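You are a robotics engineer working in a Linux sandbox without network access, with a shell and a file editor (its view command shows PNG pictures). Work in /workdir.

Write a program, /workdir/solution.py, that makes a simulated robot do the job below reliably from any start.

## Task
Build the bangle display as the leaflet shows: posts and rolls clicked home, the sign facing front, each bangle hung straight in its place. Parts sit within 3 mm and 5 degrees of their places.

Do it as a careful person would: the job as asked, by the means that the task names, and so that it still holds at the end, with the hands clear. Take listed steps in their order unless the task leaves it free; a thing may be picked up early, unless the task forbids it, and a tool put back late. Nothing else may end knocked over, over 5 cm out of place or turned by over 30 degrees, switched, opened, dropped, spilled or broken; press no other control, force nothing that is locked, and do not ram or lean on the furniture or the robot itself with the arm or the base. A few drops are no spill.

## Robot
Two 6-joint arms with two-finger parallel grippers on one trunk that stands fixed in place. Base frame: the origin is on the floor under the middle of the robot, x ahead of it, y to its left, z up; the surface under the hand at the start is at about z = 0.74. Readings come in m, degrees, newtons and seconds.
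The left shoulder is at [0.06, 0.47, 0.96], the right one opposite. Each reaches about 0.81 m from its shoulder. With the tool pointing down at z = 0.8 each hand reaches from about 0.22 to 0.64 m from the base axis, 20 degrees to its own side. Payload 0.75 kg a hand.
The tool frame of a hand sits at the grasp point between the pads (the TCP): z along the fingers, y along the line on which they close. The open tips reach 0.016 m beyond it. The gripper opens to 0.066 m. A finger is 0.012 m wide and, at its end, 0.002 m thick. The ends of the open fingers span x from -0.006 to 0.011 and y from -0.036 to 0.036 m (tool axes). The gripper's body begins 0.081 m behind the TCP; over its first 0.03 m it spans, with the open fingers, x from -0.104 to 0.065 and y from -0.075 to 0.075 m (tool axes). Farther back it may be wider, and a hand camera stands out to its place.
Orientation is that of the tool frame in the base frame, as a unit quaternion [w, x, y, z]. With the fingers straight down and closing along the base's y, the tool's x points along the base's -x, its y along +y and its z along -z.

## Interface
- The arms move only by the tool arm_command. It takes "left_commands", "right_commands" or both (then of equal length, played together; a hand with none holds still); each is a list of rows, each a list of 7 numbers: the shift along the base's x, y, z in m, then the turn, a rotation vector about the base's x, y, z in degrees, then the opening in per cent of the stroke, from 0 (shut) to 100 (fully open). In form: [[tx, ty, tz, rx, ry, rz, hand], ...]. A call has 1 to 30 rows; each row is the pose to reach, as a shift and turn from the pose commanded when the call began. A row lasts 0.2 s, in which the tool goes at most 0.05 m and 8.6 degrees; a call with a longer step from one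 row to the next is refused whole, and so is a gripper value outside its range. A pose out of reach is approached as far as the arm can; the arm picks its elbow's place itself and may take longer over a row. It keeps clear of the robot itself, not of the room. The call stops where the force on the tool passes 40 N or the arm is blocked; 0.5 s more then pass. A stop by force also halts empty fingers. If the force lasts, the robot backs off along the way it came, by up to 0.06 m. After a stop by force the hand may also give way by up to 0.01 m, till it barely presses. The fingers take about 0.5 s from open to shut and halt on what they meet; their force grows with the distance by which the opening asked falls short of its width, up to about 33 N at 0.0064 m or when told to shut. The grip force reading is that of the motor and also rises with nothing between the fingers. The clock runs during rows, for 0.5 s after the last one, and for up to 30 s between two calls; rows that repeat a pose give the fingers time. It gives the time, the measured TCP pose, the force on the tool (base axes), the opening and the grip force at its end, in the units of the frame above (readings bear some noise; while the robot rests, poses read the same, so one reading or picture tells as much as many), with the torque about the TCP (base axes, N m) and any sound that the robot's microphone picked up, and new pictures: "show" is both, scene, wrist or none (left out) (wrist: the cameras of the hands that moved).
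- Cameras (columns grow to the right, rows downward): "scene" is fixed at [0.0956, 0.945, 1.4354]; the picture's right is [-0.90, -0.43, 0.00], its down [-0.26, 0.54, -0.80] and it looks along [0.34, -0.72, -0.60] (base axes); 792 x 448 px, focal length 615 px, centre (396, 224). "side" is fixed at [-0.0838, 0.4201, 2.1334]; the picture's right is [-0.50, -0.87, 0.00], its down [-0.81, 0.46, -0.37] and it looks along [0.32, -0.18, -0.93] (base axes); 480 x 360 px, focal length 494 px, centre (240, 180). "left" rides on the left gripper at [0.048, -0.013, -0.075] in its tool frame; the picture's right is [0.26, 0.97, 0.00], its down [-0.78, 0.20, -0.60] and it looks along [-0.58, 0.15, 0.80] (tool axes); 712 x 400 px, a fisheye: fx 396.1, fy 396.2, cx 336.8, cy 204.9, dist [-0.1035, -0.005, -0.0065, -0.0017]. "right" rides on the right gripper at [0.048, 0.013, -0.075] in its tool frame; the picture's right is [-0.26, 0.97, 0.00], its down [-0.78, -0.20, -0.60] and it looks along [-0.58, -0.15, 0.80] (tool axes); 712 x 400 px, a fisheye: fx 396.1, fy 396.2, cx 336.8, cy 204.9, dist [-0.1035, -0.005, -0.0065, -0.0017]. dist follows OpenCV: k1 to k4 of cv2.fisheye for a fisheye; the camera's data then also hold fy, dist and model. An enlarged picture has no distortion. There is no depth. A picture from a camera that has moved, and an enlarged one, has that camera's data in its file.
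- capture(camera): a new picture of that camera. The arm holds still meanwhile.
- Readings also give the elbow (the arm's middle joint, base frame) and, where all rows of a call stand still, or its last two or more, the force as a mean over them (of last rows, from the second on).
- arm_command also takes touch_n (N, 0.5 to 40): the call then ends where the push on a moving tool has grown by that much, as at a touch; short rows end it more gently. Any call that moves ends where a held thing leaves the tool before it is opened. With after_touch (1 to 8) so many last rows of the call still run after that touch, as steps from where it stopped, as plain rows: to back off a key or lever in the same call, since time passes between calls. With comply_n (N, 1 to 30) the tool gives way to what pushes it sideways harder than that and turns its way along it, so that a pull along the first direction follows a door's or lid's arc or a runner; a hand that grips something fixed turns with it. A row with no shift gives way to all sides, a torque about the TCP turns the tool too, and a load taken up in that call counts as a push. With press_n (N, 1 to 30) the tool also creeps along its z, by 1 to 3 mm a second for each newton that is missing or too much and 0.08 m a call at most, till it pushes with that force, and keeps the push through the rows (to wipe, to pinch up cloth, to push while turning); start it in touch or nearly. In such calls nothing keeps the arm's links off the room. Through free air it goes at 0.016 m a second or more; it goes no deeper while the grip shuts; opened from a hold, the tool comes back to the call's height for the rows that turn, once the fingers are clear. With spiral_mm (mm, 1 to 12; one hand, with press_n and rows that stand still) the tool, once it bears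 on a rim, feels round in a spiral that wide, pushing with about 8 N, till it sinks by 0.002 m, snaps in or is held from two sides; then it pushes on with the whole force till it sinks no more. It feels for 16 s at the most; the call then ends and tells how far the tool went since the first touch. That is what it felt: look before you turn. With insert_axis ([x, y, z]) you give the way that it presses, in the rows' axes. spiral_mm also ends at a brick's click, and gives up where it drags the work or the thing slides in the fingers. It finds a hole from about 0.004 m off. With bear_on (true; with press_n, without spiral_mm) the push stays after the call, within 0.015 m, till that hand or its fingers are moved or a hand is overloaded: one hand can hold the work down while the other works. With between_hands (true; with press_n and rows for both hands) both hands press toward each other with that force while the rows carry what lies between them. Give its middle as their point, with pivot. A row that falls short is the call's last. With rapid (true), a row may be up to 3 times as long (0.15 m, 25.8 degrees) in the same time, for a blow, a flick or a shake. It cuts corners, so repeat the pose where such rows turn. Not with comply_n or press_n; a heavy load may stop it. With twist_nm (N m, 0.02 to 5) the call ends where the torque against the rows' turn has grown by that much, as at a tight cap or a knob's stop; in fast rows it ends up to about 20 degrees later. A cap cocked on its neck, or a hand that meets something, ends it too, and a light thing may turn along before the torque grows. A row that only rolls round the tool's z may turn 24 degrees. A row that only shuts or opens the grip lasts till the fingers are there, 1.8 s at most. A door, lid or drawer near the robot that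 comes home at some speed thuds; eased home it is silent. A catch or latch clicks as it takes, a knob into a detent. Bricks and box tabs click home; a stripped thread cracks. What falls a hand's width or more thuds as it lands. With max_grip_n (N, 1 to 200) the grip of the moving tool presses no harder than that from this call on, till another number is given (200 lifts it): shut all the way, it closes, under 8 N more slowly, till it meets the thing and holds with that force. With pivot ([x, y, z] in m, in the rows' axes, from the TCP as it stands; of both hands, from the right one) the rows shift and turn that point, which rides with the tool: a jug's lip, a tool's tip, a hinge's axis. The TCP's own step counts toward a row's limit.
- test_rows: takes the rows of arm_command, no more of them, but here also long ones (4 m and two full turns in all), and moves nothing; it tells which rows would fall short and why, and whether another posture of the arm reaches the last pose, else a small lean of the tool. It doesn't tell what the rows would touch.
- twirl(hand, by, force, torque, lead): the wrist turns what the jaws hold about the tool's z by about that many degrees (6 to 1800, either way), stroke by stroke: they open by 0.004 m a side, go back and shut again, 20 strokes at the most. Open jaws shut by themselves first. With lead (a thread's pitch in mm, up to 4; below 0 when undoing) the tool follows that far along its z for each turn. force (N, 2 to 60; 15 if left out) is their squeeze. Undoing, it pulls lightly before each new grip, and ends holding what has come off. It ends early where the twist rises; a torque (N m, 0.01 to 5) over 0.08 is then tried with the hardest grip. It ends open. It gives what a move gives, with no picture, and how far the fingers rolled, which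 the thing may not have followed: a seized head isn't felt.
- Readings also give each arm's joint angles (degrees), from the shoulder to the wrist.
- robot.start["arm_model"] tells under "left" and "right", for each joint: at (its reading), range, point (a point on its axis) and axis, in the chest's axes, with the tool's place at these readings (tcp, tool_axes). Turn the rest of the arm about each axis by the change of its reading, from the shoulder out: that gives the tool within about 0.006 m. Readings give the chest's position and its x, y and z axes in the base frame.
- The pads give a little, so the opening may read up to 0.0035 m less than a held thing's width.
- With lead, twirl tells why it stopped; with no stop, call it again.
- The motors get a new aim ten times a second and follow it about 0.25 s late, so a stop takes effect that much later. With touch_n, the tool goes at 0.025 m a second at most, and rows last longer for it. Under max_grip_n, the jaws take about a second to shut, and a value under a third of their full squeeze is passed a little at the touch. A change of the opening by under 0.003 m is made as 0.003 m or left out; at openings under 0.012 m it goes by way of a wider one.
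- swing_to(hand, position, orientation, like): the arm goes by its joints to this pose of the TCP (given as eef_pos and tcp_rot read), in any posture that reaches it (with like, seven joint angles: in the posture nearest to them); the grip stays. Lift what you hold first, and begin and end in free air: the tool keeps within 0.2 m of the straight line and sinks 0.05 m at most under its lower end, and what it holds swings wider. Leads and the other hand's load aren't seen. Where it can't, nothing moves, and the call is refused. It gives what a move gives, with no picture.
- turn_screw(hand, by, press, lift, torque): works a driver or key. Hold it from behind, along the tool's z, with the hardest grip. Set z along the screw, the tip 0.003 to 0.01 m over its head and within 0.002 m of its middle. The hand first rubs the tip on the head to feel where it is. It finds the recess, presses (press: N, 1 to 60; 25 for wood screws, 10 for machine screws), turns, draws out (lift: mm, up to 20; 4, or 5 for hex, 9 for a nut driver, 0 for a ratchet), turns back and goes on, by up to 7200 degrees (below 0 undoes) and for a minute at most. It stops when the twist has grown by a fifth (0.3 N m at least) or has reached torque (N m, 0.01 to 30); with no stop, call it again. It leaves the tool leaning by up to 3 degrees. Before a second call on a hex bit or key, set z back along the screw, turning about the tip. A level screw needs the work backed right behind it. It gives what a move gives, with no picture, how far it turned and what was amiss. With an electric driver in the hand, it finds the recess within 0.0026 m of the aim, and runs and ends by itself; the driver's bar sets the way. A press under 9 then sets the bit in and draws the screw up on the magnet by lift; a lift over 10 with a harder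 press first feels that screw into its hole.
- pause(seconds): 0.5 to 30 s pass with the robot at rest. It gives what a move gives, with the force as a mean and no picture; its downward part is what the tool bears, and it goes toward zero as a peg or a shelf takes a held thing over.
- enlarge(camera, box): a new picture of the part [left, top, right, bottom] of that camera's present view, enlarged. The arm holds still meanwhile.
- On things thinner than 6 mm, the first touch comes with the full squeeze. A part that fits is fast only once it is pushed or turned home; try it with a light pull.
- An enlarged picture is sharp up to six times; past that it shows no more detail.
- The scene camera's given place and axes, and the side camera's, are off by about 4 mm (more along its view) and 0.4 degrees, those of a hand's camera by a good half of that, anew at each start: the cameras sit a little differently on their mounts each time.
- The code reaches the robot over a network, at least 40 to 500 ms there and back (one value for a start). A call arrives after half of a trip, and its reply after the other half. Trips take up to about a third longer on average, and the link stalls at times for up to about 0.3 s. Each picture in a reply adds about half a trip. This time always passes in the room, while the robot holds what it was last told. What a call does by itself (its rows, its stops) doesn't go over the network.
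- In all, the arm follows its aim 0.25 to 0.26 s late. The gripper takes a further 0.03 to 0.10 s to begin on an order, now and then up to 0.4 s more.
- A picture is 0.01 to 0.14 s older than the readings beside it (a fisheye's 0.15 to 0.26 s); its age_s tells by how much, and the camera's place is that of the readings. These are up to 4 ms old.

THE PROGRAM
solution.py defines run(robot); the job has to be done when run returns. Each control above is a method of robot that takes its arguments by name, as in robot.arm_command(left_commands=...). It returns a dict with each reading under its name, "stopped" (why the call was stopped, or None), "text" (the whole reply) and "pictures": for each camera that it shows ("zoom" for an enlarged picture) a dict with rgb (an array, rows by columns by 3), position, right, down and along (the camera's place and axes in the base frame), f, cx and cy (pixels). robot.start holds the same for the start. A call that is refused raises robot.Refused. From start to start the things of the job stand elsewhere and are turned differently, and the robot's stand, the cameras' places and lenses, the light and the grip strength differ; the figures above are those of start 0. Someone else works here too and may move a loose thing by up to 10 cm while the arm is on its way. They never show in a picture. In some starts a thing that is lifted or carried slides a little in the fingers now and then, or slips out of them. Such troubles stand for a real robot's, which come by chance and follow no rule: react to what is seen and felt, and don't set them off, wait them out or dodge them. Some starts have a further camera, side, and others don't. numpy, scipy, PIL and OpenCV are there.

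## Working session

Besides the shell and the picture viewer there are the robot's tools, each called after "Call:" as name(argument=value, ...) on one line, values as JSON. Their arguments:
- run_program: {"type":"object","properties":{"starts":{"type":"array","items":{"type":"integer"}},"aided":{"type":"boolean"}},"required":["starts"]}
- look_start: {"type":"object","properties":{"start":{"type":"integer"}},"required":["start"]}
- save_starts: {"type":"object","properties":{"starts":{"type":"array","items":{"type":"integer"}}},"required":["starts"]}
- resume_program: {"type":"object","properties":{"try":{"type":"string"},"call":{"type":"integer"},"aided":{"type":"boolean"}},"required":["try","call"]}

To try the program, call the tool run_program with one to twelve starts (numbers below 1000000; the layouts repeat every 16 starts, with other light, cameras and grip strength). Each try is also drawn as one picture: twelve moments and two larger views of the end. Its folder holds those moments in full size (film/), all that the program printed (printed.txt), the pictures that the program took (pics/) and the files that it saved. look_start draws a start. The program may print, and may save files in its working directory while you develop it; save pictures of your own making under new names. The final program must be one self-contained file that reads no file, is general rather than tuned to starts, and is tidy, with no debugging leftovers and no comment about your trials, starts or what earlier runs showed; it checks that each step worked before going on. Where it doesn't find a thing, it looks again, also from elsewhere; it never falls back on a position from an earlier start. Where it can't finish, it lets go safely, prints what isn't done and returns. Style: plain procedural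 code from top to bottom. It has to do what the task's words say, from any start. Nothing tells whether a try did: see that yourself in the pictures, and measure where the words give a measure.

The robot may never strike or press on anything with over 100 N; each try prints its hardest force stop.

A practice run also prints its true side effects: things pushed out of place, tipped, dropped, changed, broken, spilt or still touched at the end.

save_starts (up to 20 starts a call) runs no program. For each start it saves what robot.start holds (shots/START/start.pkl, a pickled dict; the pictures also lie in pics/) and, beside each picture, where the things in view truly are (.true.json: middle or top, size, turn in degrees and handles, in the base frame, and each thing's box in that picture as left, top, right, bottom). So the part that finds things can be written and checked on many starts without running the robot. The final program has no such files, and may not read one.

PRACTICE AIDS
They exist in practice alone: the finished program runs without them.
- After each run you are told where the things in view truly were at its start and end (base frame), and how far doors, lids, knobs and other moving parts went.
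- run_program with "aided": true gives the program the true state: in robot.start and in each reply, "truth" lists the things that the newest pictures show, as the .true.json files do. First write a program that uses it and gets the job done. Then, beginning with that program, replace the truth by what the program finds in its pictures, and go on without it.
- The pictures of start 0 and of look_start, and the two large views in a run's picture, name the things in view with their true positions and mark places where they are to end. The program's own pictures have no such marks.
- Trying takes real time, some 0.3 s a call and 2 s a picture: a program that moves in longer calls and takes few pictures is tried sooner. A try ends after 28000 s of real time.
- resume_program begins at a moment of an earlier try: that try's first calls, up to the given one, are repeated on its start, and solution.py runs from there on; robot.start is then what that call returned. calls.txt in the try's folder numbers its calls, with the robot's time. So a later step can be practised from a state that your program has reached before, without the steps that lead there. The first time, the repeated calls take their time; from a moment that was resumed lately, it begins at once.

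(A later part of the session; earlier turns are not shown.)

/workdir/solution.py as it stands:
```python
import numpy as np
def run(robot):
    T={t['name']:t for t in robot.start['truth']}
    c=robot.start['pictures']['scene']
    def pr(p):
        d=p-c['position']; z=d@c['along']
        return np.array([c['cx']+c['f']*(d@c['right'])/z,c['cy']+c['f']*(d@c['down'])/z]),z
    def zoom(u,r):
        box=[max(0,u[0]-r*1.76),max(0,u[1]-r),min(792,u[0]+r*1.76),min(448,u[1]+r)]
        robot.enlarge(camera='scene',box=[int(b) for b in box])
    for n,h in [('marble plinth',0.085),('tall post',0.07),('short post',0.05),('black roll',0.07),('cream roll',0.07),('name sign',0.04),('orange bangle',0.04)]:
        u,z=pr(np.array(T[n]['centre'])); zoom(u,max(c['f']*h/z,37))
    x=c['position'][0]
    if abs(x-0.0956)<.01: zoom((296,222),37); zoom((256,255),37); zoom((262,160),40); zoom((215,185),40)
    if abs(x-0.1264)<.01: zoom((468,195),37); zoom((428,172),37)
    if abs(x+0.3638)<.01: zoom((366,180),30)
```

View /tmp/a.png

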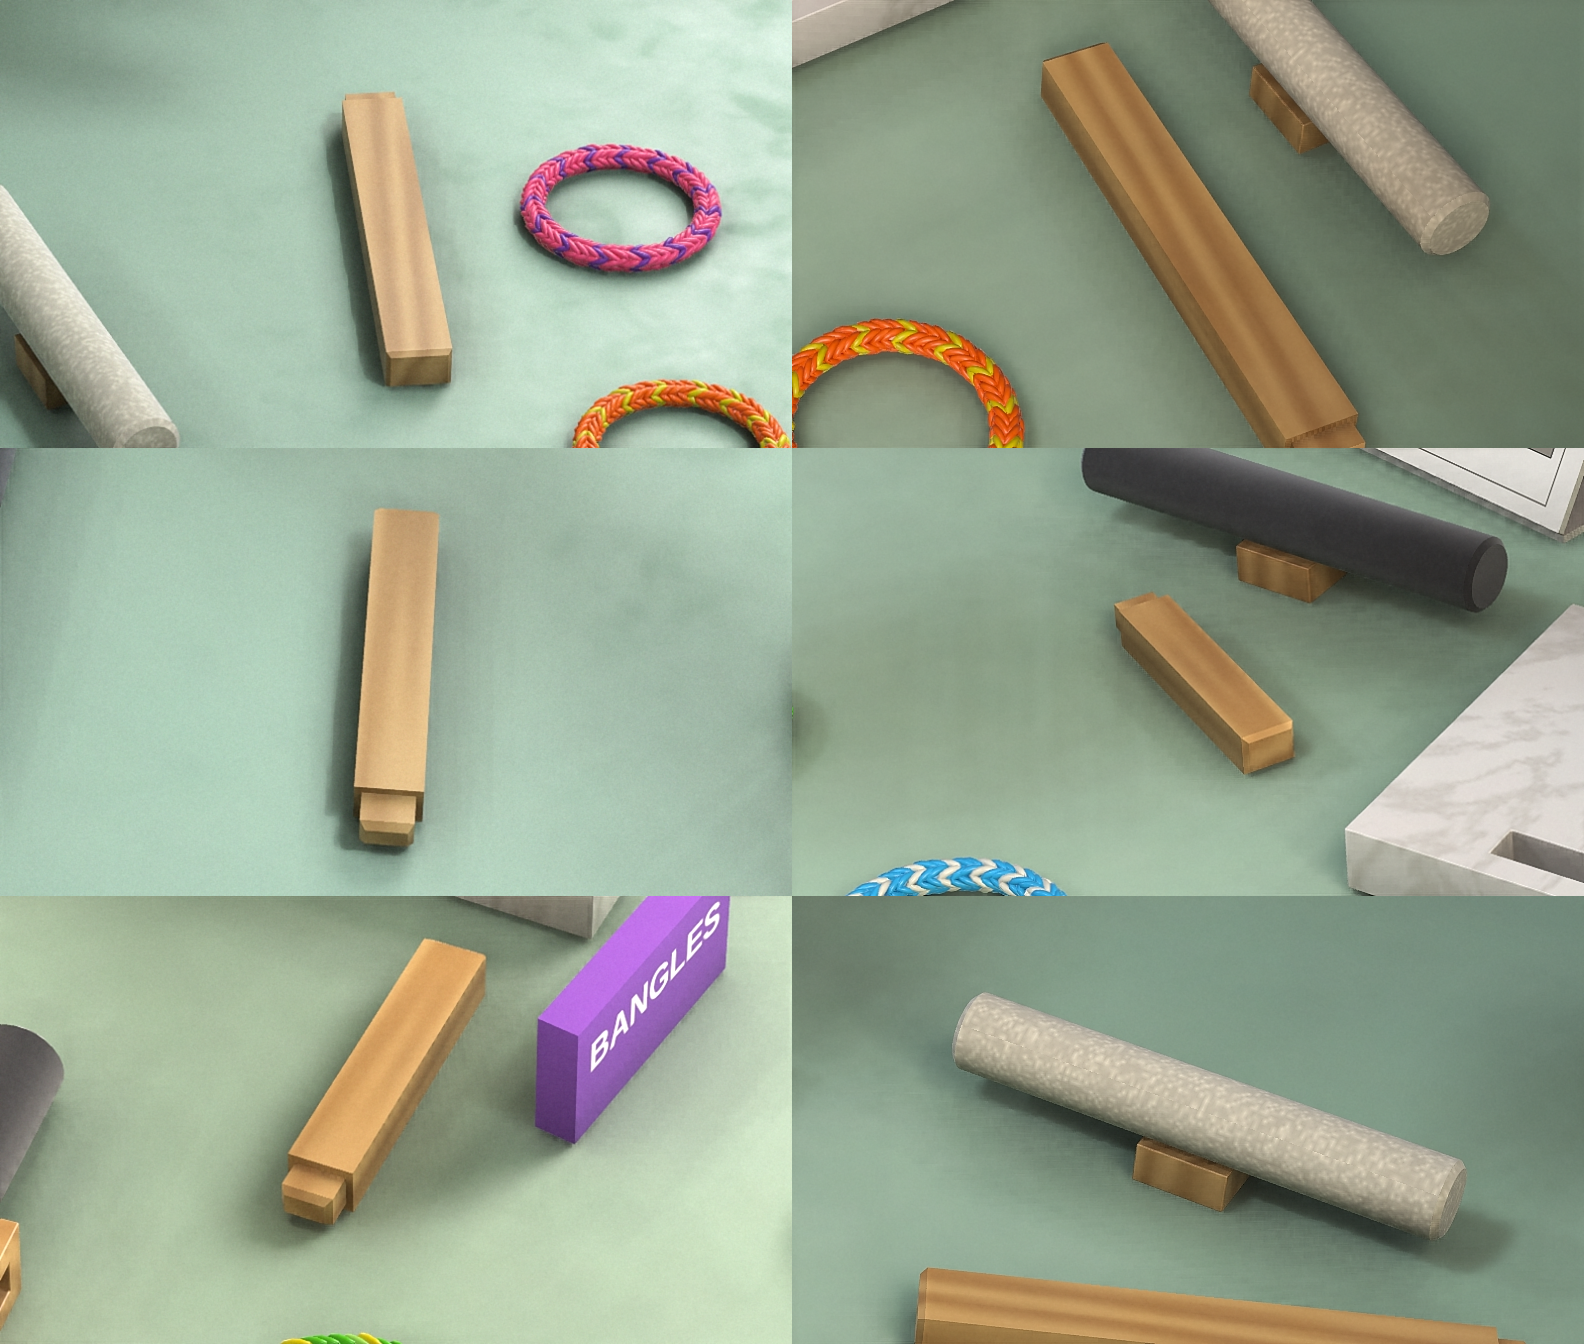

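```bash
cd /workdir; cat > dev/kin0.py <<'E'
import numpy as np
from scipy.spatial.transform import Rotation as Rot
SH={'left':np.array([.06,.47,.96]),'right':np.array([.06,-.47,.96])}
SG={'left':-1,'right':1}
L1=np.hypot(.05955,.3); B1=np.arctan2(.05955,.3); L2=.3; L3=.1997
LO=np.radians([-175,-104,2,-175,-105,-175]); HI=np.radians([175,70,178,175,126,175])
def Rz(a): c,s=np.cos(a),np.sin(a); return np.array([[c,-s,0],[s,c,0],[0,0,1.]])
def Ry(a): c,s=np.cos(a),np.sin(a); return np.array([[c,0,s],[0,1.,0],[-s,0,c]])
def Rx(a): c,s=np.cos(a),np.sin(a); return np.array([[1.,0,0],[0,c,-s],[0,s,c]])
def pose(R,p): T=np.eye(4); T[:3,:3]=R; T[:3,3]=p; return T
def canon(h,j): j=np.radians(j); s=SG[h]; return np.array([s*j[0],j[1],j[3],s*j[4],j[5],s*j[6]])
def uncanon(h,q): q=np.degrees(q); s=SG[h]; return [s*q[0],q[1],0.,q[2],s*q[3],q[4],s*q[5]]
def fk(h,q):
    A=Rz(q[0]); e=SH[h]+A@Ry(q[1]+B1)@[0,0,L1]; F=A@Ry(q[1]+q[2]); w=e+F[:,2]*L2
    R=F@Rz(q[3])@Ry(q[4])@Rz(q[5]); return pose(R,w+R[:,2]*L3)
def ik(h,T):
    w=T[:3,3]-T[:3,2]*L3-SH[h]; r=np.hypot(w[0],w[1]); d=np.hypot(r,w[2])
    if d>L1+L2-1e-3: return []
    a0=np.arctan2(w[1],w[0]); el=np.arctan2(r,w[2])
    u=el-np.arccos((L1**2+d*d-L2**2)/(2*L1*d)); f=el+np.arccos((L2**2+d*d-L1**2)/(2*L2*d))
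    M=(Rz(a0)@Ry(f)).T@T[:3,:3]; b=np.arccos(np.clip(M[2,2],-1,1)); a=np.arctan2(M[1,2],M[0,2]); c=np.arctan2(M[2,1],-M[2,0])
    wr=lambda x:(x+np.pi)%(2*np.pi)-np.pi
    out=[np.array([a0,u-B1,f-u+B1,a,b,c]),np.array([a0,u-B1,f-u+B1,wr(a+np.pi),-b,wr(c+np.pi)])]
    return [q for q in out if (q>LO).all() and (q<HI).all()]
def rd(r,h):
    w,x,y,z=r[h+'_tcp_rot']; return pose(Rot.from_quat([x,y,z,w]).as_matrix(),r[h+'_eef_pos'])
CAM={'left':(np.array([.048,-.013,-.075]),np.array([[.26,.97,0],[-.78,.2,-.6],[-.58,.15,.8]]).T),'right':(np.array([.048,.013,-.075]),np.array([[-.26,.97,0],[-.78,-.2,-.6],[-.58,-.15,.8]]).T)}
E
cat > dev/ex1.py <<'E'
import pickle,time
LOG=[]
def run(robot):
    S={'r':robot.start}
    def call(name,**kw):
        t=time.time(); r=getattr(robot,name)(**kw)
        if 'left_eef_pos' in r: S['r']=r
        LOG.append((name,kw,r)); return r
    def move(h,T,g=100,n=None,**kw):
        C=rd(S['r'],h); d=T[:3,3]-C[:3,3]; rv=Rot.from_matrix(T[:3,:3]@C[:3,:3].T).as_rotvec(degrees=True)
        n=n or int(max(np.linalg.norm(d)/.03,np.linalg.norm(rv)/7))+1
        rows=[[*map(float,d*k/n),*map(float,rv*k/n),g] for k in range(1,n+1)]; rows+=[rows[-1]]*2
        r=call('arm_command',**{h+'_commands':rows},**kw); C=rd(r,h)
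        print(h,'n',n,'err mm',np.round((C[:3,3]-T[:3,3])*1e3,1),'deg',np.round(Rot.from_matrix(C[:3,:3]@T[:3,:3].T).as_rotvec(degrees=True),1),r[h+'_contact_force'],r['stopped'])
        return r
    def swing(h,T):
        q0=canon(h,S['r'][h+'_joint angles']); qs=ik(h,T)
        if not qs: print('no ik'); return False
        q=min(qs,key=lambda q:abs(q-q0).sum()); x,y,z,w=Rot.from_matrix(T[:3,:3]).as_quat()
        try: r=call('swing_to',hand=h,position=[float(v) for v in T[:3,3]],orientation=[float(v) for v in (w,x,y,z)],like=[float(v) for v in uncanon(h,q)])
        except robot.Refused as e: print('refused',e); return False
        C=rd(r,h)
        print('swing',h,'err mm',np.round((C[:3,3]-T[:3,3])*1e3,1),'deg',np.round(Rot.from_matrix(C[:3,:3]@T[:3,:3].T).as_rotvec(degrees=True),1),r['time_s'],r[h+'_joint angles'])
        return True
    def view(h,tgt,az,el,roll,dist):
        a=np.array([np.cos(az)*np.cos(el),np.sin(az)*np.cos(el),-np.sin(el)]); rt=np.array([-np.sin(az),np.cos(az),0]); dn=np.cross(a,rt)
        Rc=np.array([rt,dn,a]).T@Rz(roll); p,M=CAM[h]; M=Rot.from_matrix(M).as_matrix(); R=Rc@M.T
        return pose(R,tgt-a*dist-R@p)
    P=np.array([t['centre'] for t in robot.start['truth'] if t['name']=='marble plinth'][0])
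    print(call('test_rows',left_commands=[[0.6,0,0,0,0,0,100]])['text'])
    rng=np.random.default_rng(0)
    for h in ['left','right']:
        home=rd(robot.start,h); o='left' if h=='right' else 'right'
        swing(o,pose(Rz(SG[o]*.3)@Ry(np.pi),[.3,-SG[o]*.45,1.05]))
        k=0
        while k<14:
            T=view(h,P+[-.03,0,0],SG[h]*rng.uniform(0,1.3),rng.uniform(.5,1.4),rng.uniform(-1,1)*(1 if k<7 else 3),rng.uniform(.27,.36))
            if not ik(h,T) or T[2,3]<.88 or T[2,2]>-.2 or T[0,3]>P[0]+.02: continue
            if swing(h,T):
                k+=1; r=call('capture',camera=h)
                if k==1:
                    print(r['text'])
                    for d in [(0,0,0),(0,0,0),(.002,0,0),(.002,0,0),(0,0,0),(0,0,0),(0,.002,0),(0,.002,0),(0,0,0),(0,0,0),(0,0,.002),(0,0,.002),(0,0,0),(0,0,0)]:
                        U=T.copy(); U[:3,3]+=d; r=move(h,U)
                    print(r['text'])
                    call('capture',camera=h)
    pickle.dump(LOG,open('log.pkl','wb'))
E
cat dev/kin0.py dev/ex1.py > solution.py; python3 -c "
import pickle
from solution import *
d=pickle.load(open('shots/0/start.pkl','rb'))
for h in SH:
    q=canon(h,d['arm_model'][h]['at']); print(np.round(fk(h,q)-rd(d,h),4)[:3], np.degrees(ik(h,rd(d,h))).round(1))
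"
```

```text
[[ 0.      0.001  -0.0003 -0.    ]
 [ 0.001  -0.      0.0006 -0.    ]
 [ 0.0003  0.0006  0.     -0.    ]] [[-38.2  -2.   94.3  -0.   88.9 -38.1]]
[[ 0.     -0.0006 -0.0012 -0.0001]
 [-0.0006 -0.      0.     -0.    ]
 [ 0.0012  0.0001  0.     -0.0001]] [[61.5 22.9 59.9  0.  98.3 61.2]]
```

Call:
run_program(starts=[3,4], aided=true)

```text
start 3: the program ran to its end; ended at 111 s after 89 calls; force stops 0; side effects: none; picture: runs/005_start3/film.png
truly, at the start (base frame, m): orange bangle middle [0.299, -0.16, 0.745], turned -83.0 degrees; blue bangle middle [0.26, 0.15, 0.745], turned -94.0 degrees; pink bangle middle [0.394, -0.364, 0.745], turned -116.0 degrees; green bangle middle [0.396, 0.38, 0.745], turned -167.0 degrees; name sign middle [0.314, 0.007, 0.76], turned -28.0 degrees; short post middle [0.388, 0.205, 0.747], turned 179.0 degrees; black roll middle [0.477, 0.217, 0.759], turned -119.0 degrees; tall post middle [0.481, -0.235, 0.748], turned 0.0 degrees; cream roll middle [0.545, -0.193, 0.759], turned -77.0 degrees; marble plinth middle [0.455, 0.0, 0.752], turned -90.0 degrees
truly, at the end (base frame, m): orange bangle middle [0.299, -0.16, 0.745], turned -83.0 degrees; blue bangle middle [0.26, 0.15, 0.745], turned -94.0 degrees; pink bangle middle [0.394, -0.364, 0.745], turned -116.0 degrees; green bangle middle [0.396, 0.38, 0.745], turned -167.0 degrees; name sign middle [0.314, 0.007, 0.76], turned -28.0 degrees; short post middle [0.388, 0.205, 0.747], turned 179.0 degrees; black roll middle [0.477, 0.217, 0.759], turned -119.0 degrees; tall post middle [0.481, -0.235, 0.748], turned 0.0 degrees; cream roll middle [0.545, -0.193, 0.759], turned -77.0 degrees; marble plinth middle [0.455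, 0.0, 0.752], turned -90.0 degrees
] [-1.2, -1.5, 1.2] None
right n 1 err mm [-0.3  0.1 -2.2] deg [-0.2  0.1 -0. ] [2.1, 2.4, 0.3] None
right n 1 err mm [-0.4 -0.  -0.5] deg [-0.2  0.1 -0. ] [1.6, 2.2, 0.4] None
right n 1 err mm [-0.7  0.9 -0.3] deg [-0.   0.1  0.2] [1.8, 4.0, 2.2] None
time_s: 80.0
left_eef_pos: [0.2995, 0.4498, 1.0455]
left_tcp_rot: [-0.01, 0.152, 0.988, 0.001]
left_contact_force: [1.9, -0.1, 0.5]
left_mean force: [1.5, -0.59, 0.1]
left_ft_torque: [0.03, 0.0, -0.01]
left_width: 0.0661
left_grip_force: 0.0
left_joint angles: [5.1, -21.7, 0.0, 114.7, -0.3, 88.1, -12.5]
left_elbow: [0.005, 0.475, 1.2611]
right_eef_pos: [0.3442, 0.0033, 1.0057]
right_tcp_rot: [-0.129, 0.288, 0.922, 0.225]
right_contact_force: [1.8, 4.0, 2.2]
right_mean force: [-0.46, -0.05, 0.54]
right_ft_torque: [-0.09, 0.06, -0.02]
right_width: 0.0661
right_grip_force: 0.0
right_joint angles: [50.8, 26.0, 0.0, 68.7, 25.2, 67.5, 79.4]
right_elbow: [0.1771, -0.3261, 1.2031]
right joints allow a turn about the tool's z of: [90.0, -250.0]
chest position: [0.0, -0.0001, 0.96]
chest axes: [[1.0, 0.0, 0.0], [0.0, 1.0, 0.0], [0.0, 0.0, 1.0]]
swing right err mm [ -2.   -1.2 -11.2] deg [-1.5  0.9 -0.1] 81.9 [46.0, 43.0, 0.0, 42.3, 29.5, 94.0, 65.2]
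swing right err mm [ 1.1 -2.  -9.8] deg [-1.1  1.  -0.7] 84.8 [53.8, 3.8, 0.0, 119.4, 22.4, 37.4, 14.4]
swing right err mm [-0.6 -3.8 -8.7] deg [-0.7  0.7 -0. ] 87.2 [61.9, 28.1, 0.0, 69.1, -0.6, 88.8, 22.0]
swing right err mm [ -1.4  -5.2 -10.3] deg [-1.6  0.4  0.2] 88.9 [53.2, 45.0, 0.0, 50.6, 13.9, 88.0, 45.8]
swing right err mm [ -3.3   0.  -13.5] deg [-1.5  1.1  0.7] 91.4 [53.0, 13.1, 0.0, 107.3, 31.0, 39.4, 34.8]
swing right err mm [ 1.4 -2.4 -3.5] deg [-0.6  0.6 -0.2] 93.2 [59.6, 15.3, 0.0, 112.8, 17.4, 22.2, 45.0]
swing right err mm [-1.4 -6.5 -9.8] deg [-0.9  0.8 -0.1] 94.9 [66.5, 17.5, 0.0, 101.2, -2.0, 40.8, 66.3]
swing right err mm [-5.3 -2.4 -9.3] deg [-0.7  1.  -0.4] 97.8 [64.1, 18.6, 0.0, 100.1, -45.2, 55.2, -48.6]
swing right err mm [ -2.    0.5 -13.8] deg [-1.1  1.6 -0.2] 101.0 [38.2, 15.0, 0.0, 121.2, -70.3, -35.4, -158.1]
swing right err mm [-2.3 -4.9 -8.8] deg [-0.6  1.4 -0.7] 102.5 [43.2, 15.9, 0.0, 119.2, -79.7, -30.1, -168.6]
swing right err mm [  0.6  -4.6 -11.6] deg [-1.7  0.7  0.2] 105.4 [67.5, 19.5, 0.0, 91.0, -53.7, 51.2, -105.1]
swing right err mm [ -3.    0.9 -12. ] deg [-1.2  0.7  0. ] 107.2 [67.2, 19.6, 0.0, 103.1, -72.0, 37.2, -92.9]
swing right err mm [ -4.2  -3.3 -16.9] deg [-2.5  1.   0.7] 110.0 [63.1, 19.3, 0.0, 87.1, -3.6, 75.5, 17.1]

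start 4: the program ran to its end; ended at 93 s after 89 calls; force stops 0; side effects: none; picture: runs/005_start4/film.png
truly, at the start (base frame, m): orange bangle middle [0.356, -0.118, 0.745], turned -97.0 degrees; blue bangle middle [0.306, 0.189, 0.745], turned -103.0 degrees; pink bangle middle [0.346, -0.232, 0.745], turned -150.0 degrees; green bangle middle [0.319, 0.302, 0.745], turned -108.0 degrees; name sign middle [0.34, 0.002, 0.76], turned -97.0 degrees; short post middle [0.408, 0.127, 0.747], turned 178.0 degrees; black roll middle [0.536, 0.238, 0.759], turned -100.0 degrees; tall post middle [0.485, -0.214, 0.748], turned 22.0 degrees; cream roll middle [0.564, -0.182, 0.759], turned -86.0 degrees; marble plinth middle [0.505, 0.05, 0.752], turned -90.0 degrees
truly, at the end (base frame, m): orange bangle middle [0.356, -0.118, 0.745], turned -97.0 degrees; blue bangle middle [0.306, 0.189, 0.745], turned -103.0 degrees; pink bangle middle [0.346, -0.232, 0.745], turned -150.0 degrees; green bangle middle [0.319, 0.302, 0.745], turned -108.0 degrees; name sign middle [0.34, 0.002, 0.76], turned -97.0 degrees; short post middle [0.408, 0.127, 0.747], turned 178.0 degrees; black roll middle [0.536, 0.238, 0.759], turned -100.0 degrees; tall post middle [0.485, -0.214, 0.748], turned 22.0 degrees; cream roll middle [0.564, -0.182, 0.759], turned -86.0 degrees; marble plinth middle [0.505, 0.05, 0.752], turned -90.0 degrees
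 3.2, 1.8] None
right n 1 err mm [-1.8 -0.5 -3. ] deg [-0.6  0.2  0.4] [-2.0, -2.1, -0.9] None
right n 1 err mm [-0.3  1.4  0. ] deg [ 0.1 -0.1  0. ] [2.7, 2.7, 1.1] None
right n 1 err mm [-0.6  0.9 -1.2] deg [-0.   0.   0.1] [4.3, 6.1, 2.0] None
time_s: 67.5
left_eef_pos: [0.2997, 0.4492, 1.0455]
left_tcp_rot: [-0.01, 0.152, 0.988, 0.002]
left_contact_force: [2.5, -1.0, 0.0]
left_mean force: [1.59, -0.29, 0.49]
left_ft_torque: [0.02, -0.01, -0.04]
left_width: 0.066
left_grip_force: 0.2
left_joint angles: [5.1, -21.6, 0.0, 114.5, -0.2, 88.2, -12.5]
left_elbow: [0.0049, 0.475, 1.261]
right_eef_pos: [0.3642, 0.0379, 0.994]
right_tcp_rot: [-0.092, 0.168, 0.958, 0.214]
right_contact_force: [4.3, 6.1, 2.0]
right_mean force: [4.28, 5.83, 1.41]
right_ft_torque: [-0.11, 0.07, 0.0]
right_width: 0.066
right_grip_force: 0.1
right_joint angles: [52.3, 37.9, 0.0, 49.9, 21.4, 75.6, 69.9]
right_elbow: [0.2018, -0.2869, 1.1598]
right joints allow a turn about the tool's z of: [100.0, -240.0]
chest position: [-0.0, -0.0, 0.9602]
chest axes: [[1.0, 0.0, 0.0], [0.0, 1.0, 0.0], [0.0, 0.0, 1.0]]
swing right err mm [ -2.1  -0.7 -12.9] deg [-1.4  0.4  0.4] 68.8 [50.3, 47.1, 0.0, 33.8, 23.1, 81.6, 85.0]
swing right err mm [  0.3  -3.  -14.4] deg [-1.7  1.4 -0.7] 71.0 [52.2, 15.8, 0.0, 103.1, 21.0, 42.6, 15.2]
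swing right err mm [  0.7  -2.4 -10.1] deg [-0.9  0.8 -0. ] 73.3 [59.8, 49.1, 0.0, 32.1, -0.8, 104.9, 19.6]
swing right err mm [ -3.5  -1.2 -18.8] deg [-1.9  0.9  0.8] 75.4 [51.8, 25.2, 0.0, 89.2, 27.8, 45.3, 37.9]
swing right err mm [-0.7 -2.  -5.2] deg [-0.5  0.8  0.1] 76.6 [57.5, 26.1, 0.0, 95.4, 16.1, 29.1, 45.0]
swing right err mm [ -0.6  -5.3 -10.5] deg [-1.2  0.8  0.2] 78.2 [65.0, 35.8, 0.0, 68.7, -5.2, 66.3, 49.8]
swing right err mm [ -3.7  -0.1 -20.4] deg [-1.5  1.4 -0.2] 80.5 [61.3, 32.0, 0.0, 79.8, -41.7, 59.1, -57.4]
swing right err mm [ -2.6   1.  -19.1] deg [-1.4  1.8 -0.1] 83.2 [39.5, 25.4, 0.0, 104.3, -79.1, -32.5, -146.7]
swing right err mm [ -2.9  -4.1 -10.2] deg [-0.7  1.3 -0.5] 84.4 [43.6, 26.2, 0.0, 101.7, -92.4, -29.3, -154.1]
swing right err mm [  0.6  -3.5 -11.9] deg [-1.5  0.7 -0.2] 86.9 [64.5, 32.6, 0.0, 69.5, -48.2, 54.5, -115.2]
swing right err mm [ -2.4  -0.  -23. ] deg [-1.9  1.4 -0.2] 88.1 [63.9, 31.6, 0.0, 84.4, -62.4, 37.6, -106.4]
swing right err mm [-3.6 -1.6 -9.3] deg [-1.1  0.7  0.7] 90.5 [60.5, 32.2, 0.0, 64.6, -3.2, 83.7, 14.1]
swing right err mm [  0.1  -2.6 -14.8] deg [-1.1  1.3 -0.8] 92.7 [63.3, 16.9, 0.0, 110.0, -65.5, 43.9, -26.5]
```

```bash
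cd /workdir; ls runs/005_start3; cat runs/005_start3/printed.txt | head -90
```

```text
calls.txt
film
film.png
log.pkl
pics
printed.txt
solution.py
left hand would fall short: row 1 (row 1: the arm is stretched; short by 0.526 m and 0.0 degrees; no clear posture reaches the last pose from here)
swing right err mm [ 1.4  0.8 -3.9] deg [-0.1  0.8 -0.2] 1.9 [5.0, -21.4, 0.0, 114.3, -0.1, 88.0, -12.0]
swing left err mm [ -2.1   0.8 -16.6] deg [1.6 1.4 0.2] 3.8 [44.3, 31.3, 0.0, 73.5, 12.2, 83.2, -17.9]
taken
left n 1 err mm [-0.8  0.   0.5] deg [ 0.  -0.2 -0.2] [5.1, -4.4, 0.0] None
left n 1 err mm [-0.7  0.2  0.6] deg [-0.1 -0.1 -0.2] [2.2, -3.0, -1.4] None
left n 1 err mm [-1.4  1.3  0.7] deg [-0.1 -0.2 -0. ] [-2.2, 0.0, -1.6] None
left n 1 err mm [ 1.1 -0.2  5.5] deg [-0.3  0.2 -0. ] [-4.4, 4.7, -0.7] None
left n 1 err mm [ 3.7 -0.2  1.6] deg [-0.5 -0.2  0.3] [1.4, -1.3, 1.1] None
left n 1 err mm [ 1.3  0.4 -1.1] deg [-0.  -0.1  0.3] [3.4, -2.9, 0.7] None
left n 1 err mm [ 1.1 -1.1 -1.5] deg [ 0.1 -0.   0.2] [3.4, -2.6, 0.1] None
left n 1 err mm [-1.7  1.4 -5. ] deg [0.7 0.5 0.2] [6.3, -4.9, -0.1] None
left n 1 err mm [-1.6  2.3 -2.9] deg [0.5 0.3 0.1] [1.6, -2.0, -1.9] None
left n 1 err mm [-0.3  0.4  0.1] deg [-0.  -0.  -0.3] [-0.8, 0.9, -1.9] None
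left n 1 err mm [-0.4 -1.2  0.6] deg [-0.3  0.  -0.3] [-0.5, -0.2, -2.5] None
left n 1 err mm [-0.1 -1.1  0.9] deg [-0.3 -0.1 -0.3] [-0.5, 0.4, -2.2] None
left n 1 err mm [ 0.6 -0.6  2.9] deg [-0.  -0.3  0.1] [-0.1, 0.6, -0.9] None
left n 1 err mm [ 0.9 -0.9  2.9] deg [-0.2 -0.4  0.1] [0.5, -0.2, 0.2] None
time_s: 23.5
left_eef_pos: [0.3705, 0.1103, 0.9344]
left_tcp_rot: [-0.07, 0.497, 0.86, -0.092]
left_contact_force: [0.5, -0.2, 0.2]
left_mean force: [1.8, -1.06, 0.11]
left_ft_torque: [0.01, 0.02, 0.02]
left_width: 0.0661
left_grip_force: 0.0
left_joint angles: [44.1, 29.2, 0.0, 73.0, 12.2, 83.3, -18.0]
left_elbow: [0.202, 0.3319, 1.193]
right_eef_pos: [0.2996, -0.4498, 1.0451]
right_tcp_rot: [-0.009, -0.148, 0.989, 0.0]
right_contact_force: [2.2, 1.3, 0.5]
right_mean force: [1.33, 0.63, 0.16]
right_ft_torque: [-0.04, -0.01, -0.02]
right_width: 0.0661
right_grip_force: 0.0
right_joint angles: [4.9, -21.7, 0.0, 114.7, 0.0, 88.0, -12.1]
right_elbow: [0.0048, -0.4749, 1.261]
left joints allow a turn about the tool's z of: [150.0, -190.0]
chest position: [0.0, -0.0001, 0.96]
chest axes: [[1.0, 0.0, 0.0], [0.0, 1.0, 0.0], [0.0, 0.0, 1.0]]
swing left err mm [-1.3  2.9 -6.1] deg [1.  0.9 0.1] 25.8 [78.5, 36.6, 0.0, 73.3, -21.4, 79.2, 53.3]
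swing left err mm [ -3.   -0.3 -11.3] deg [ 1.   0.7 -0. ] 28.1 [70.7, 12.8, 0.0, 104.1, -38.7, 66.5, -18.9]
swing left err mm [-3.   2.9 -9.1] deg [1.4 0.3 0.1] 30.3 [57.3, 35.1, 0.0, 64.1, -12.4, 90.5, -26.1]
swing left err mm [ -3.6   1.3 -10. ] deg [ 1.3  0.7 -0.8] 32.4 [56.0, 50.0, 0.0, 36.7, 7.8, 104.7, 29.2]
swing left err mm [  0.3   2.9 -13.6] deg [1.7 1.2 0.9] 34.9 [58.8, 20.8, 0.0, 96.6, -10.0, 59.0, -1.1]
swing left err mm [ -1.9   0.8 -10.6] deg [ 1.2  0.4 -0.4] 37.6 [47.3, 50.6, 0.0, 30.9, 23.4, 108.9, 37.6]
swing left err mm [ -4.2   0.3 -18.3] deg [ 1.6  0.8 -1.1] 40.2 [43.6, 26.1, 0.0, 92.7, 47.8, 46.3, 50.8]
swing left err mm [  1.3   0.5 -13.7] deg [ 1.5  0.9 -0. ] 42.1 [53.8, 6.5, 0.0, 111.5, 41.8, 21.3, 77.4]
swing left err mm [ 0.1  6.2 -7.6] deg [0.9 0.5 0.7] 45.1 [81.5, 19.8, 0.0, 105.1, -38.6, 68.5, 27.0]
swing left err mm [ -4.    3.8 -12.3] deg [1.1 1.2 0.5] 48.4 [61.1, 20.8, 0.0, 92.3, -43.9, 37.5, -123.8]
swing left err mm [ -4.4   2.7 -18. ] deg [ 2.2  1.5 -0.9] 51.0 [53.6, 20.8, 0.0, 85.8, -6.3, 76.3, -25.2]
swing left err mm [-1.7  1.8 -9.5] deg [1.  1.  0.1] 53.1 [68.7, 37.8, 0.0, 55.2, -33.4, 101.9, -45.1]
swing left err mm [ -0.5   0.2 -19.3] deg [1.5 0.9 0.9] 55.1 [78.6, 35.0, 0.0, 71.5, -57.6, 85.0, -75.3]
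swing left err mm [ 1.2 -0.9 -3.8] deg [ 0.5  0.7 -0.6] 57.9 [5.2, -21.5, 0.0, 114.3, -0.4, 88.0, -12.6]
swing right err mm [ -1.6  -3.7 -11.3] deg [-1.4  0.6  0.5] 60.1 [50.7, 26.3, 0.0, 69.9, 24.7, 67.6, 79.0]
taken
right n 1 err mm [ 1.1  0.5 -5.2] deg [-0.4  0.4 -0.4] [-3.0, -3.3, -1.7] None
right n 1 err mm [ 0.6  0.6 -3.7] deg [-0.3  0.5 -0.4] [-2.3, -1.3, -2.9] None
right n 1 err mm [-1.   1.2 -2.6] deg [-0.1  0.2  0.2] [2.4, 3.8, -1.1] None
right n 1 err mm [-1.5  0.7 -2.3] deg [-0.2  0.2  0.2] [-0.3, 0.1, -3.5] None
right n 1 err mm [1.9 1.6 5.3] deg [ 0.7 -0.6 -0.1] [5.4, 7.1, 1.7] None
right n 1 err mm [-0.8 -0.3  2.1] deg [0.2 0.1 0.1] [2.1, 3.4, -0.1] None
right n 1 err mm [-0.7 -2.3  2.3] deg [0.2 0.1 0.1] [-2.0, -2.1, -1.8] None
right n 1 err mm [ 1.9 -2.3  2.3] deg [-0.1 -0.7 -0.3] [-3.9, -5.8, -2.0] None
right n 1 err mm [-0.4  1.3  3.1] deg [ 0.3  0.1 -0.1] [-4.2, -3.8, -0.9] None
right n 1 err mm [-0.1  1.7  2.4] deg [ 0.3 -0.  -0. ] [-0.6, -3.0, 0.8] None
right n 1 err mm [ 1.4  0.4 -0.6] deg [-0.2 -0.4 -0. ] [-1.2, -1.5, 1.2] None
right n 1 err mm [-0.3  0.1 -2.2] deg [-0.2  0.1 -0. ] [2.1, 2.4, 0.3] None
right n 1 err mm [-0.4 -0.  -0.5] deg [-0.2  0.1 -0. ] [1.6, 2.2, 0.4] None
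right n 1 err mm [-0.7  0.9 -0.3] deg [-0.   0.1  0.2] [1.8, 4.0, 2.2] None
time_s: 80.0
left_eef_pos: [0.2995, 0.4498, 1.0455]
left_tcp_rot: [-0.01, 0.152, 0.988, 0.001]
left_contact_force: [1.9, -0.1, 0.5]
left_mean force: [1.5, -0.59, 0.1]
left_ft_torque: [0.03, 0.0, -0.01]
left_width: 0.0661
left_grip_force: 0.0
left_joint angles: [5.1, -21.7, 0.0, 114.7, -0.3, 88.1, -12.5]
left_elbow: [0.005, 0.475, 1.2611]
right_eef_pos: [0.3442, 0.0033, 1.0057]
right_tcp_rot: [-0.129, 0.288, 0.922, 0.225]
right_contact_force: [1.8, 4.0, 2.2]
right_mean force: [-0.46, -0.05, 0.54]
right_ft_torque: [-0.09, 0.06, -0.02]
right_width: 0.0661
right_grip_force: 0.0
right_joint angles: [50.8, 26.0, 0.0, 68.7, 25.2, 67.5, 79.4]
right_elbow: [0.1771, -0.3261, 1.2031]
right joints allow a turn about the tool's z of: [90.0, -250.0]
```

```bash
cd /workdir; cat > dev/an1.py <<'E'
import pickle,sys; sys.path.insert(0,'dev')
from kin0 import *
np.set_printoptions(suppress=True,linewidth=200,precision=2)
for run in ['005_start3']:
  L=pickle.load(open(f'runs/{run}/log.pkl','rb')); cmd={}; ims=[]
  for name,kw,r in L:
    if name=='swing_to':
        h=kw['hand']; w,x,y,z=kw['orientation']; cmd[h]=pose(Rot.from_quat([x,y,z,w]).as_matrix(),kw['position'])
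    elif name=='arm_command':
        h='left' if 'left_commands' in kw else 'right'; row=kw[h+'_commands'][-1]
        cmd[h]=pose(Rot.from_rotvec(row[3:6],degrees=True).as_matrix()@cmd[h][:3,:3],cmd[h][:3,3]+row[:3])
    else:
        if name=='capture': ims.append(list(r['pictures'].values())[0]['rgb'])
        continue
    qm=canon(h,r[h+'_joint angles']); qc=min(ik(h,cmd[h]),key=lambda q:abs(q-qm).sum()); qm=min(ik(h,rd(r,h)),key=lambda q:abs(q-qm).sum())
    if name=='arm_command' or h=='left': print(name[:5],h[0],'cmd',np.degrees(qc),'m-c',np.degrees(qm-qc))
from PIL import Image
Image.fromarray(np.vstack([np.hstack(ims[0:3:2]),np.hstack(ims[15:20:4])])).save('/tmp/a.png')
print([k for k in L[1][2]], [k for k in L[3][2]])
E
python3 dev/an1.py
```

```text
swing l cmd [-44.06  29.39  73.44 -12.39  83.1   18.21] m-c [-0.18  1.89  0.19  0.17 -0.05 -0.37]
arm_c l cmd [-43.87  27.63  73.05 -12.58  83.22  18.57] m-c [-0.32  1.57  0.57  0.33 -0.19 -0.34]
arm_c l cmd [-43.74  27.81  72.87 -12.73  83.29  18.55] m-c [-0.38  1.35  0.8   0.38 -0.29 -0.23]
arm_c l cmd [-43.52  28.34  72.13 -12.75  83.62  18.55] m-c [-0.41  0.76  1.61  0.43 -0.71 -0.13]
arm_c l cmd [-43.49  28.93  71.32 -12.8   84.04  18.44] m-c [-0.21  0.66  0.73  0.16  0.24 -0.02]
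arm_c l cmd [-43.84  28.69  72.75 -12.54  82.85  18.24] m-c [ 0.16  0.82  0.16 -0.05  0.21  0.14]
arm_c l cmd [-44.21  28.56  73.27 -12.34  82.9   18.07] m-c [ 0.28  0.91  0.21 -0.01 -0.02  0.05]
arm_c l cmd [-44.17  28.19  73.7  -12.38  82.98  18.37] m-c [ 0.23  1.31 -0.18  0.11 -0.02 -0.21]
arm_c l cmd [-44.11  27.8   74.08 -12.49  82.97  18.62] m-c [ 0.15  1.7   0.18  0.24  0.07 -0.53]
arm_c l cmd [-44.2   27.72  73.22 -12.64  83.03  18.74] m-c [ 0.16  1.59  0.92  0.36 -0.05 -0.64]
arm_c l cmd [-44.21  27.83  72.48 -12.76  83.15  18.85] m-c [ 0.15  1.48  1.06  0.39 -0.02 -0.32]
arm_c l cmd [-44.21  27.83  72.12 -12.76  83.45  18.45] m-c [ 0.09  1.46  0.97  0.21 -0.04 -0.04]
arm_c l cmd [-44.15  27.83  72.23 -12.58  83.46  18.18] m-c [ 0.04  1.4   0.9   0.05 -0.14  0.26]
arm_c l cmd [-44.11  27.96  72.57 -12.43  83.23  17.95] m-c [-0.04  1.24  0.56  0.24  0.03 -0.02]
arm_c l cmd [-44.02  28.13  72.9  -12.64  83.06  18.23] m-c [-0.09  1.06  0.25  0.36  0.07 -0.23]
swing l cmd [-78.68  36.03  73.11  22.09  78.96 -53.83] m-c [ 0.16  0.52  0.23 -0.66  0.22  0.43]
swing l cmd [-70.33  11.44 103.83  38.82  66.63  19.38] m-c [-0.32  1.32  0.34 -0.2  -0.26 -0.43]
swing l cmd [-56.97  34.65  62.89  11.91  90.7   26.46] m-c [-0.29  0.48  1.12  0.45 -0.15 -0.46]
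swing l cmd [-55.71  49.37  35.95  -8.01 104.63 -29.77] m-c [-0.31  0.65  0.87  0.19  0.02  0.52]
swing l cmd [-59.08  18.8   96.97  10.07  58.31   1.57] m-c [ 0.27  1.95 -0.36 -0.19  0.55 -0.45]
swing l cmd [-47.02  50.03  29.82 -23.83 109.15 -37.95] m-c [-0.27  0.41  1.29  0.61 -0.39  0.41]
swing l cmd [-43.33  24.32  92.5  -48.17  46.17 -51.57] m-c [-0.35  1.84  0.13  0.4   0.07  0.71]
swing l cmd [-53.9    4.95 111.62 -42.51  20.99 -76.96] m-c [ 0.17  1.55 -0.09  0.55  0.29 -0.38]
swing l cmd [-81.86  19.38 104.18  39.1   68.65 -26.76] m-c [ 0.34  0.44  0.92 -0.4  -0.26 -0.29]
swing l cmd [-60.98  20.26  91.46  44.47  37.06 123.9 ] m-c [-0.18  0.49  0.96 -0.47  0.37 -0.31]
swing l cmd [-53.26  19.18  84.78   6.18  76.43  24.56] m-c [-0.31  1.7   0.98  0.14 -0.09  0.55]
swing l cmd [-68.8   37.29  54.2   33.88 101.99  45.21] m-c [ 0.07  0.46  1.01 -0.56 -0.19 -0.09]
swing l cmd [-78.68  32.87  71.64  58.19  84.67  75.89] m-c [ 0.09  2.13 -0.17 -0.69  0.34 -0.62]
swing l cmd [ -4.76 -22.35 114.34  -0.    88.01  12.43] m-c [-0.51  0.8   0.09  0.39 -0.1   0.11]
arm_c r cmd [50.84 25.47 67.84 25.27 67.16 80.06] m-c [-0.09  1.    1.01 -0.3   0.09 -0.12]
arm_c r cmd [50.87 24.94 67.8  25.33 67.35 79.68] m-c [-0.11  1.49  0.84 -0.29  0.17  0.37]
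arm_c r cmd [50.7  24.73 67.52 25.36 67.5  79.07] m-c [ 0.03  1.76  0.87 -0.22  0.1   0.26]
arm_c r cmd [50.58 24.45 67.5  25.25 67.57 79.2 ] m-c [ 0.17  1.95  0.95 -0.18  0.15  0.2 ]
arm_c r cmd [50.61 23.98 67.87 25.18 67.28 79.36] m-c [ 0.14  1.73  0.47 -0.2  -0.11  0.14]
arm_c r cmd [50.64 24.12 68.45 25.22 67.52 79.41] m-c [ 0.1   1.54  0.48  0.06  0.02 -0.02]
arm_c r cmd [50.84 24.7  67.85 24.87 67.52 79.8 ] m-c [-0.11  0.98  1.02  0.41  0.06 -0.41]
arm_c r cmd [51.04 25.26 67.3  24.52 67.48 80.19] m-c [-0.21  0.47  1.32 -0.23 -0.19 -0.28]
arm_c r cmd [50.99 25.41 67.58 25.26 67.6  79.84] m-c [-0.16  0.47  0.84 -0.05  0.04 -0.04]
arm_c r cmd [50.94 25.42 68.04 25.08 67.38 79.58] m-c [-0.08  0.56  0.33  0.05  0.15  0.13]
arm_c r cmd [50.87 25.31 68.21 24.91 67.6  79.58] m-c [-0.04  0.76  0.04 -0.39  0.1   0.25]
arm_c r cmd [50.82 25.11 68.5  25.35 67.65 79.47] m-c [ 0.    0.9   0.19 -0.42 -0.01  0.28]
arm_c r cmd [50.78 25.01 68.67 25.44 67.43 79.27] m-c [ 0.05  0.98  0.12 -0.5   0.14  0.46]
arm_c r cmd [50.73 24.93 68.75 25.52 67.28 79.1 ] m-c [ 0.12  1.15 -0.11 -0.38  0.31  0.39]
['stopped', 'text', 'time_s', 'left_eef_pos', 'left_tcp_rot', 'left_contact_force', 'left_ft_torque', 'left_width', 'left_grip_force', 'left_joint angles', 'left_elbow', 'right_eef_pos', 'right_tcp_rot', 'right_contact_force', 'right_ft_torque', 'right_width', 'right_grip_force', 'right_joint angles', 'right_elbow', 'chest position', 'chest axes', 'truth', 'pictures'] ['stopped', 'text', 'taken', 'truth', 'pictures']
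```

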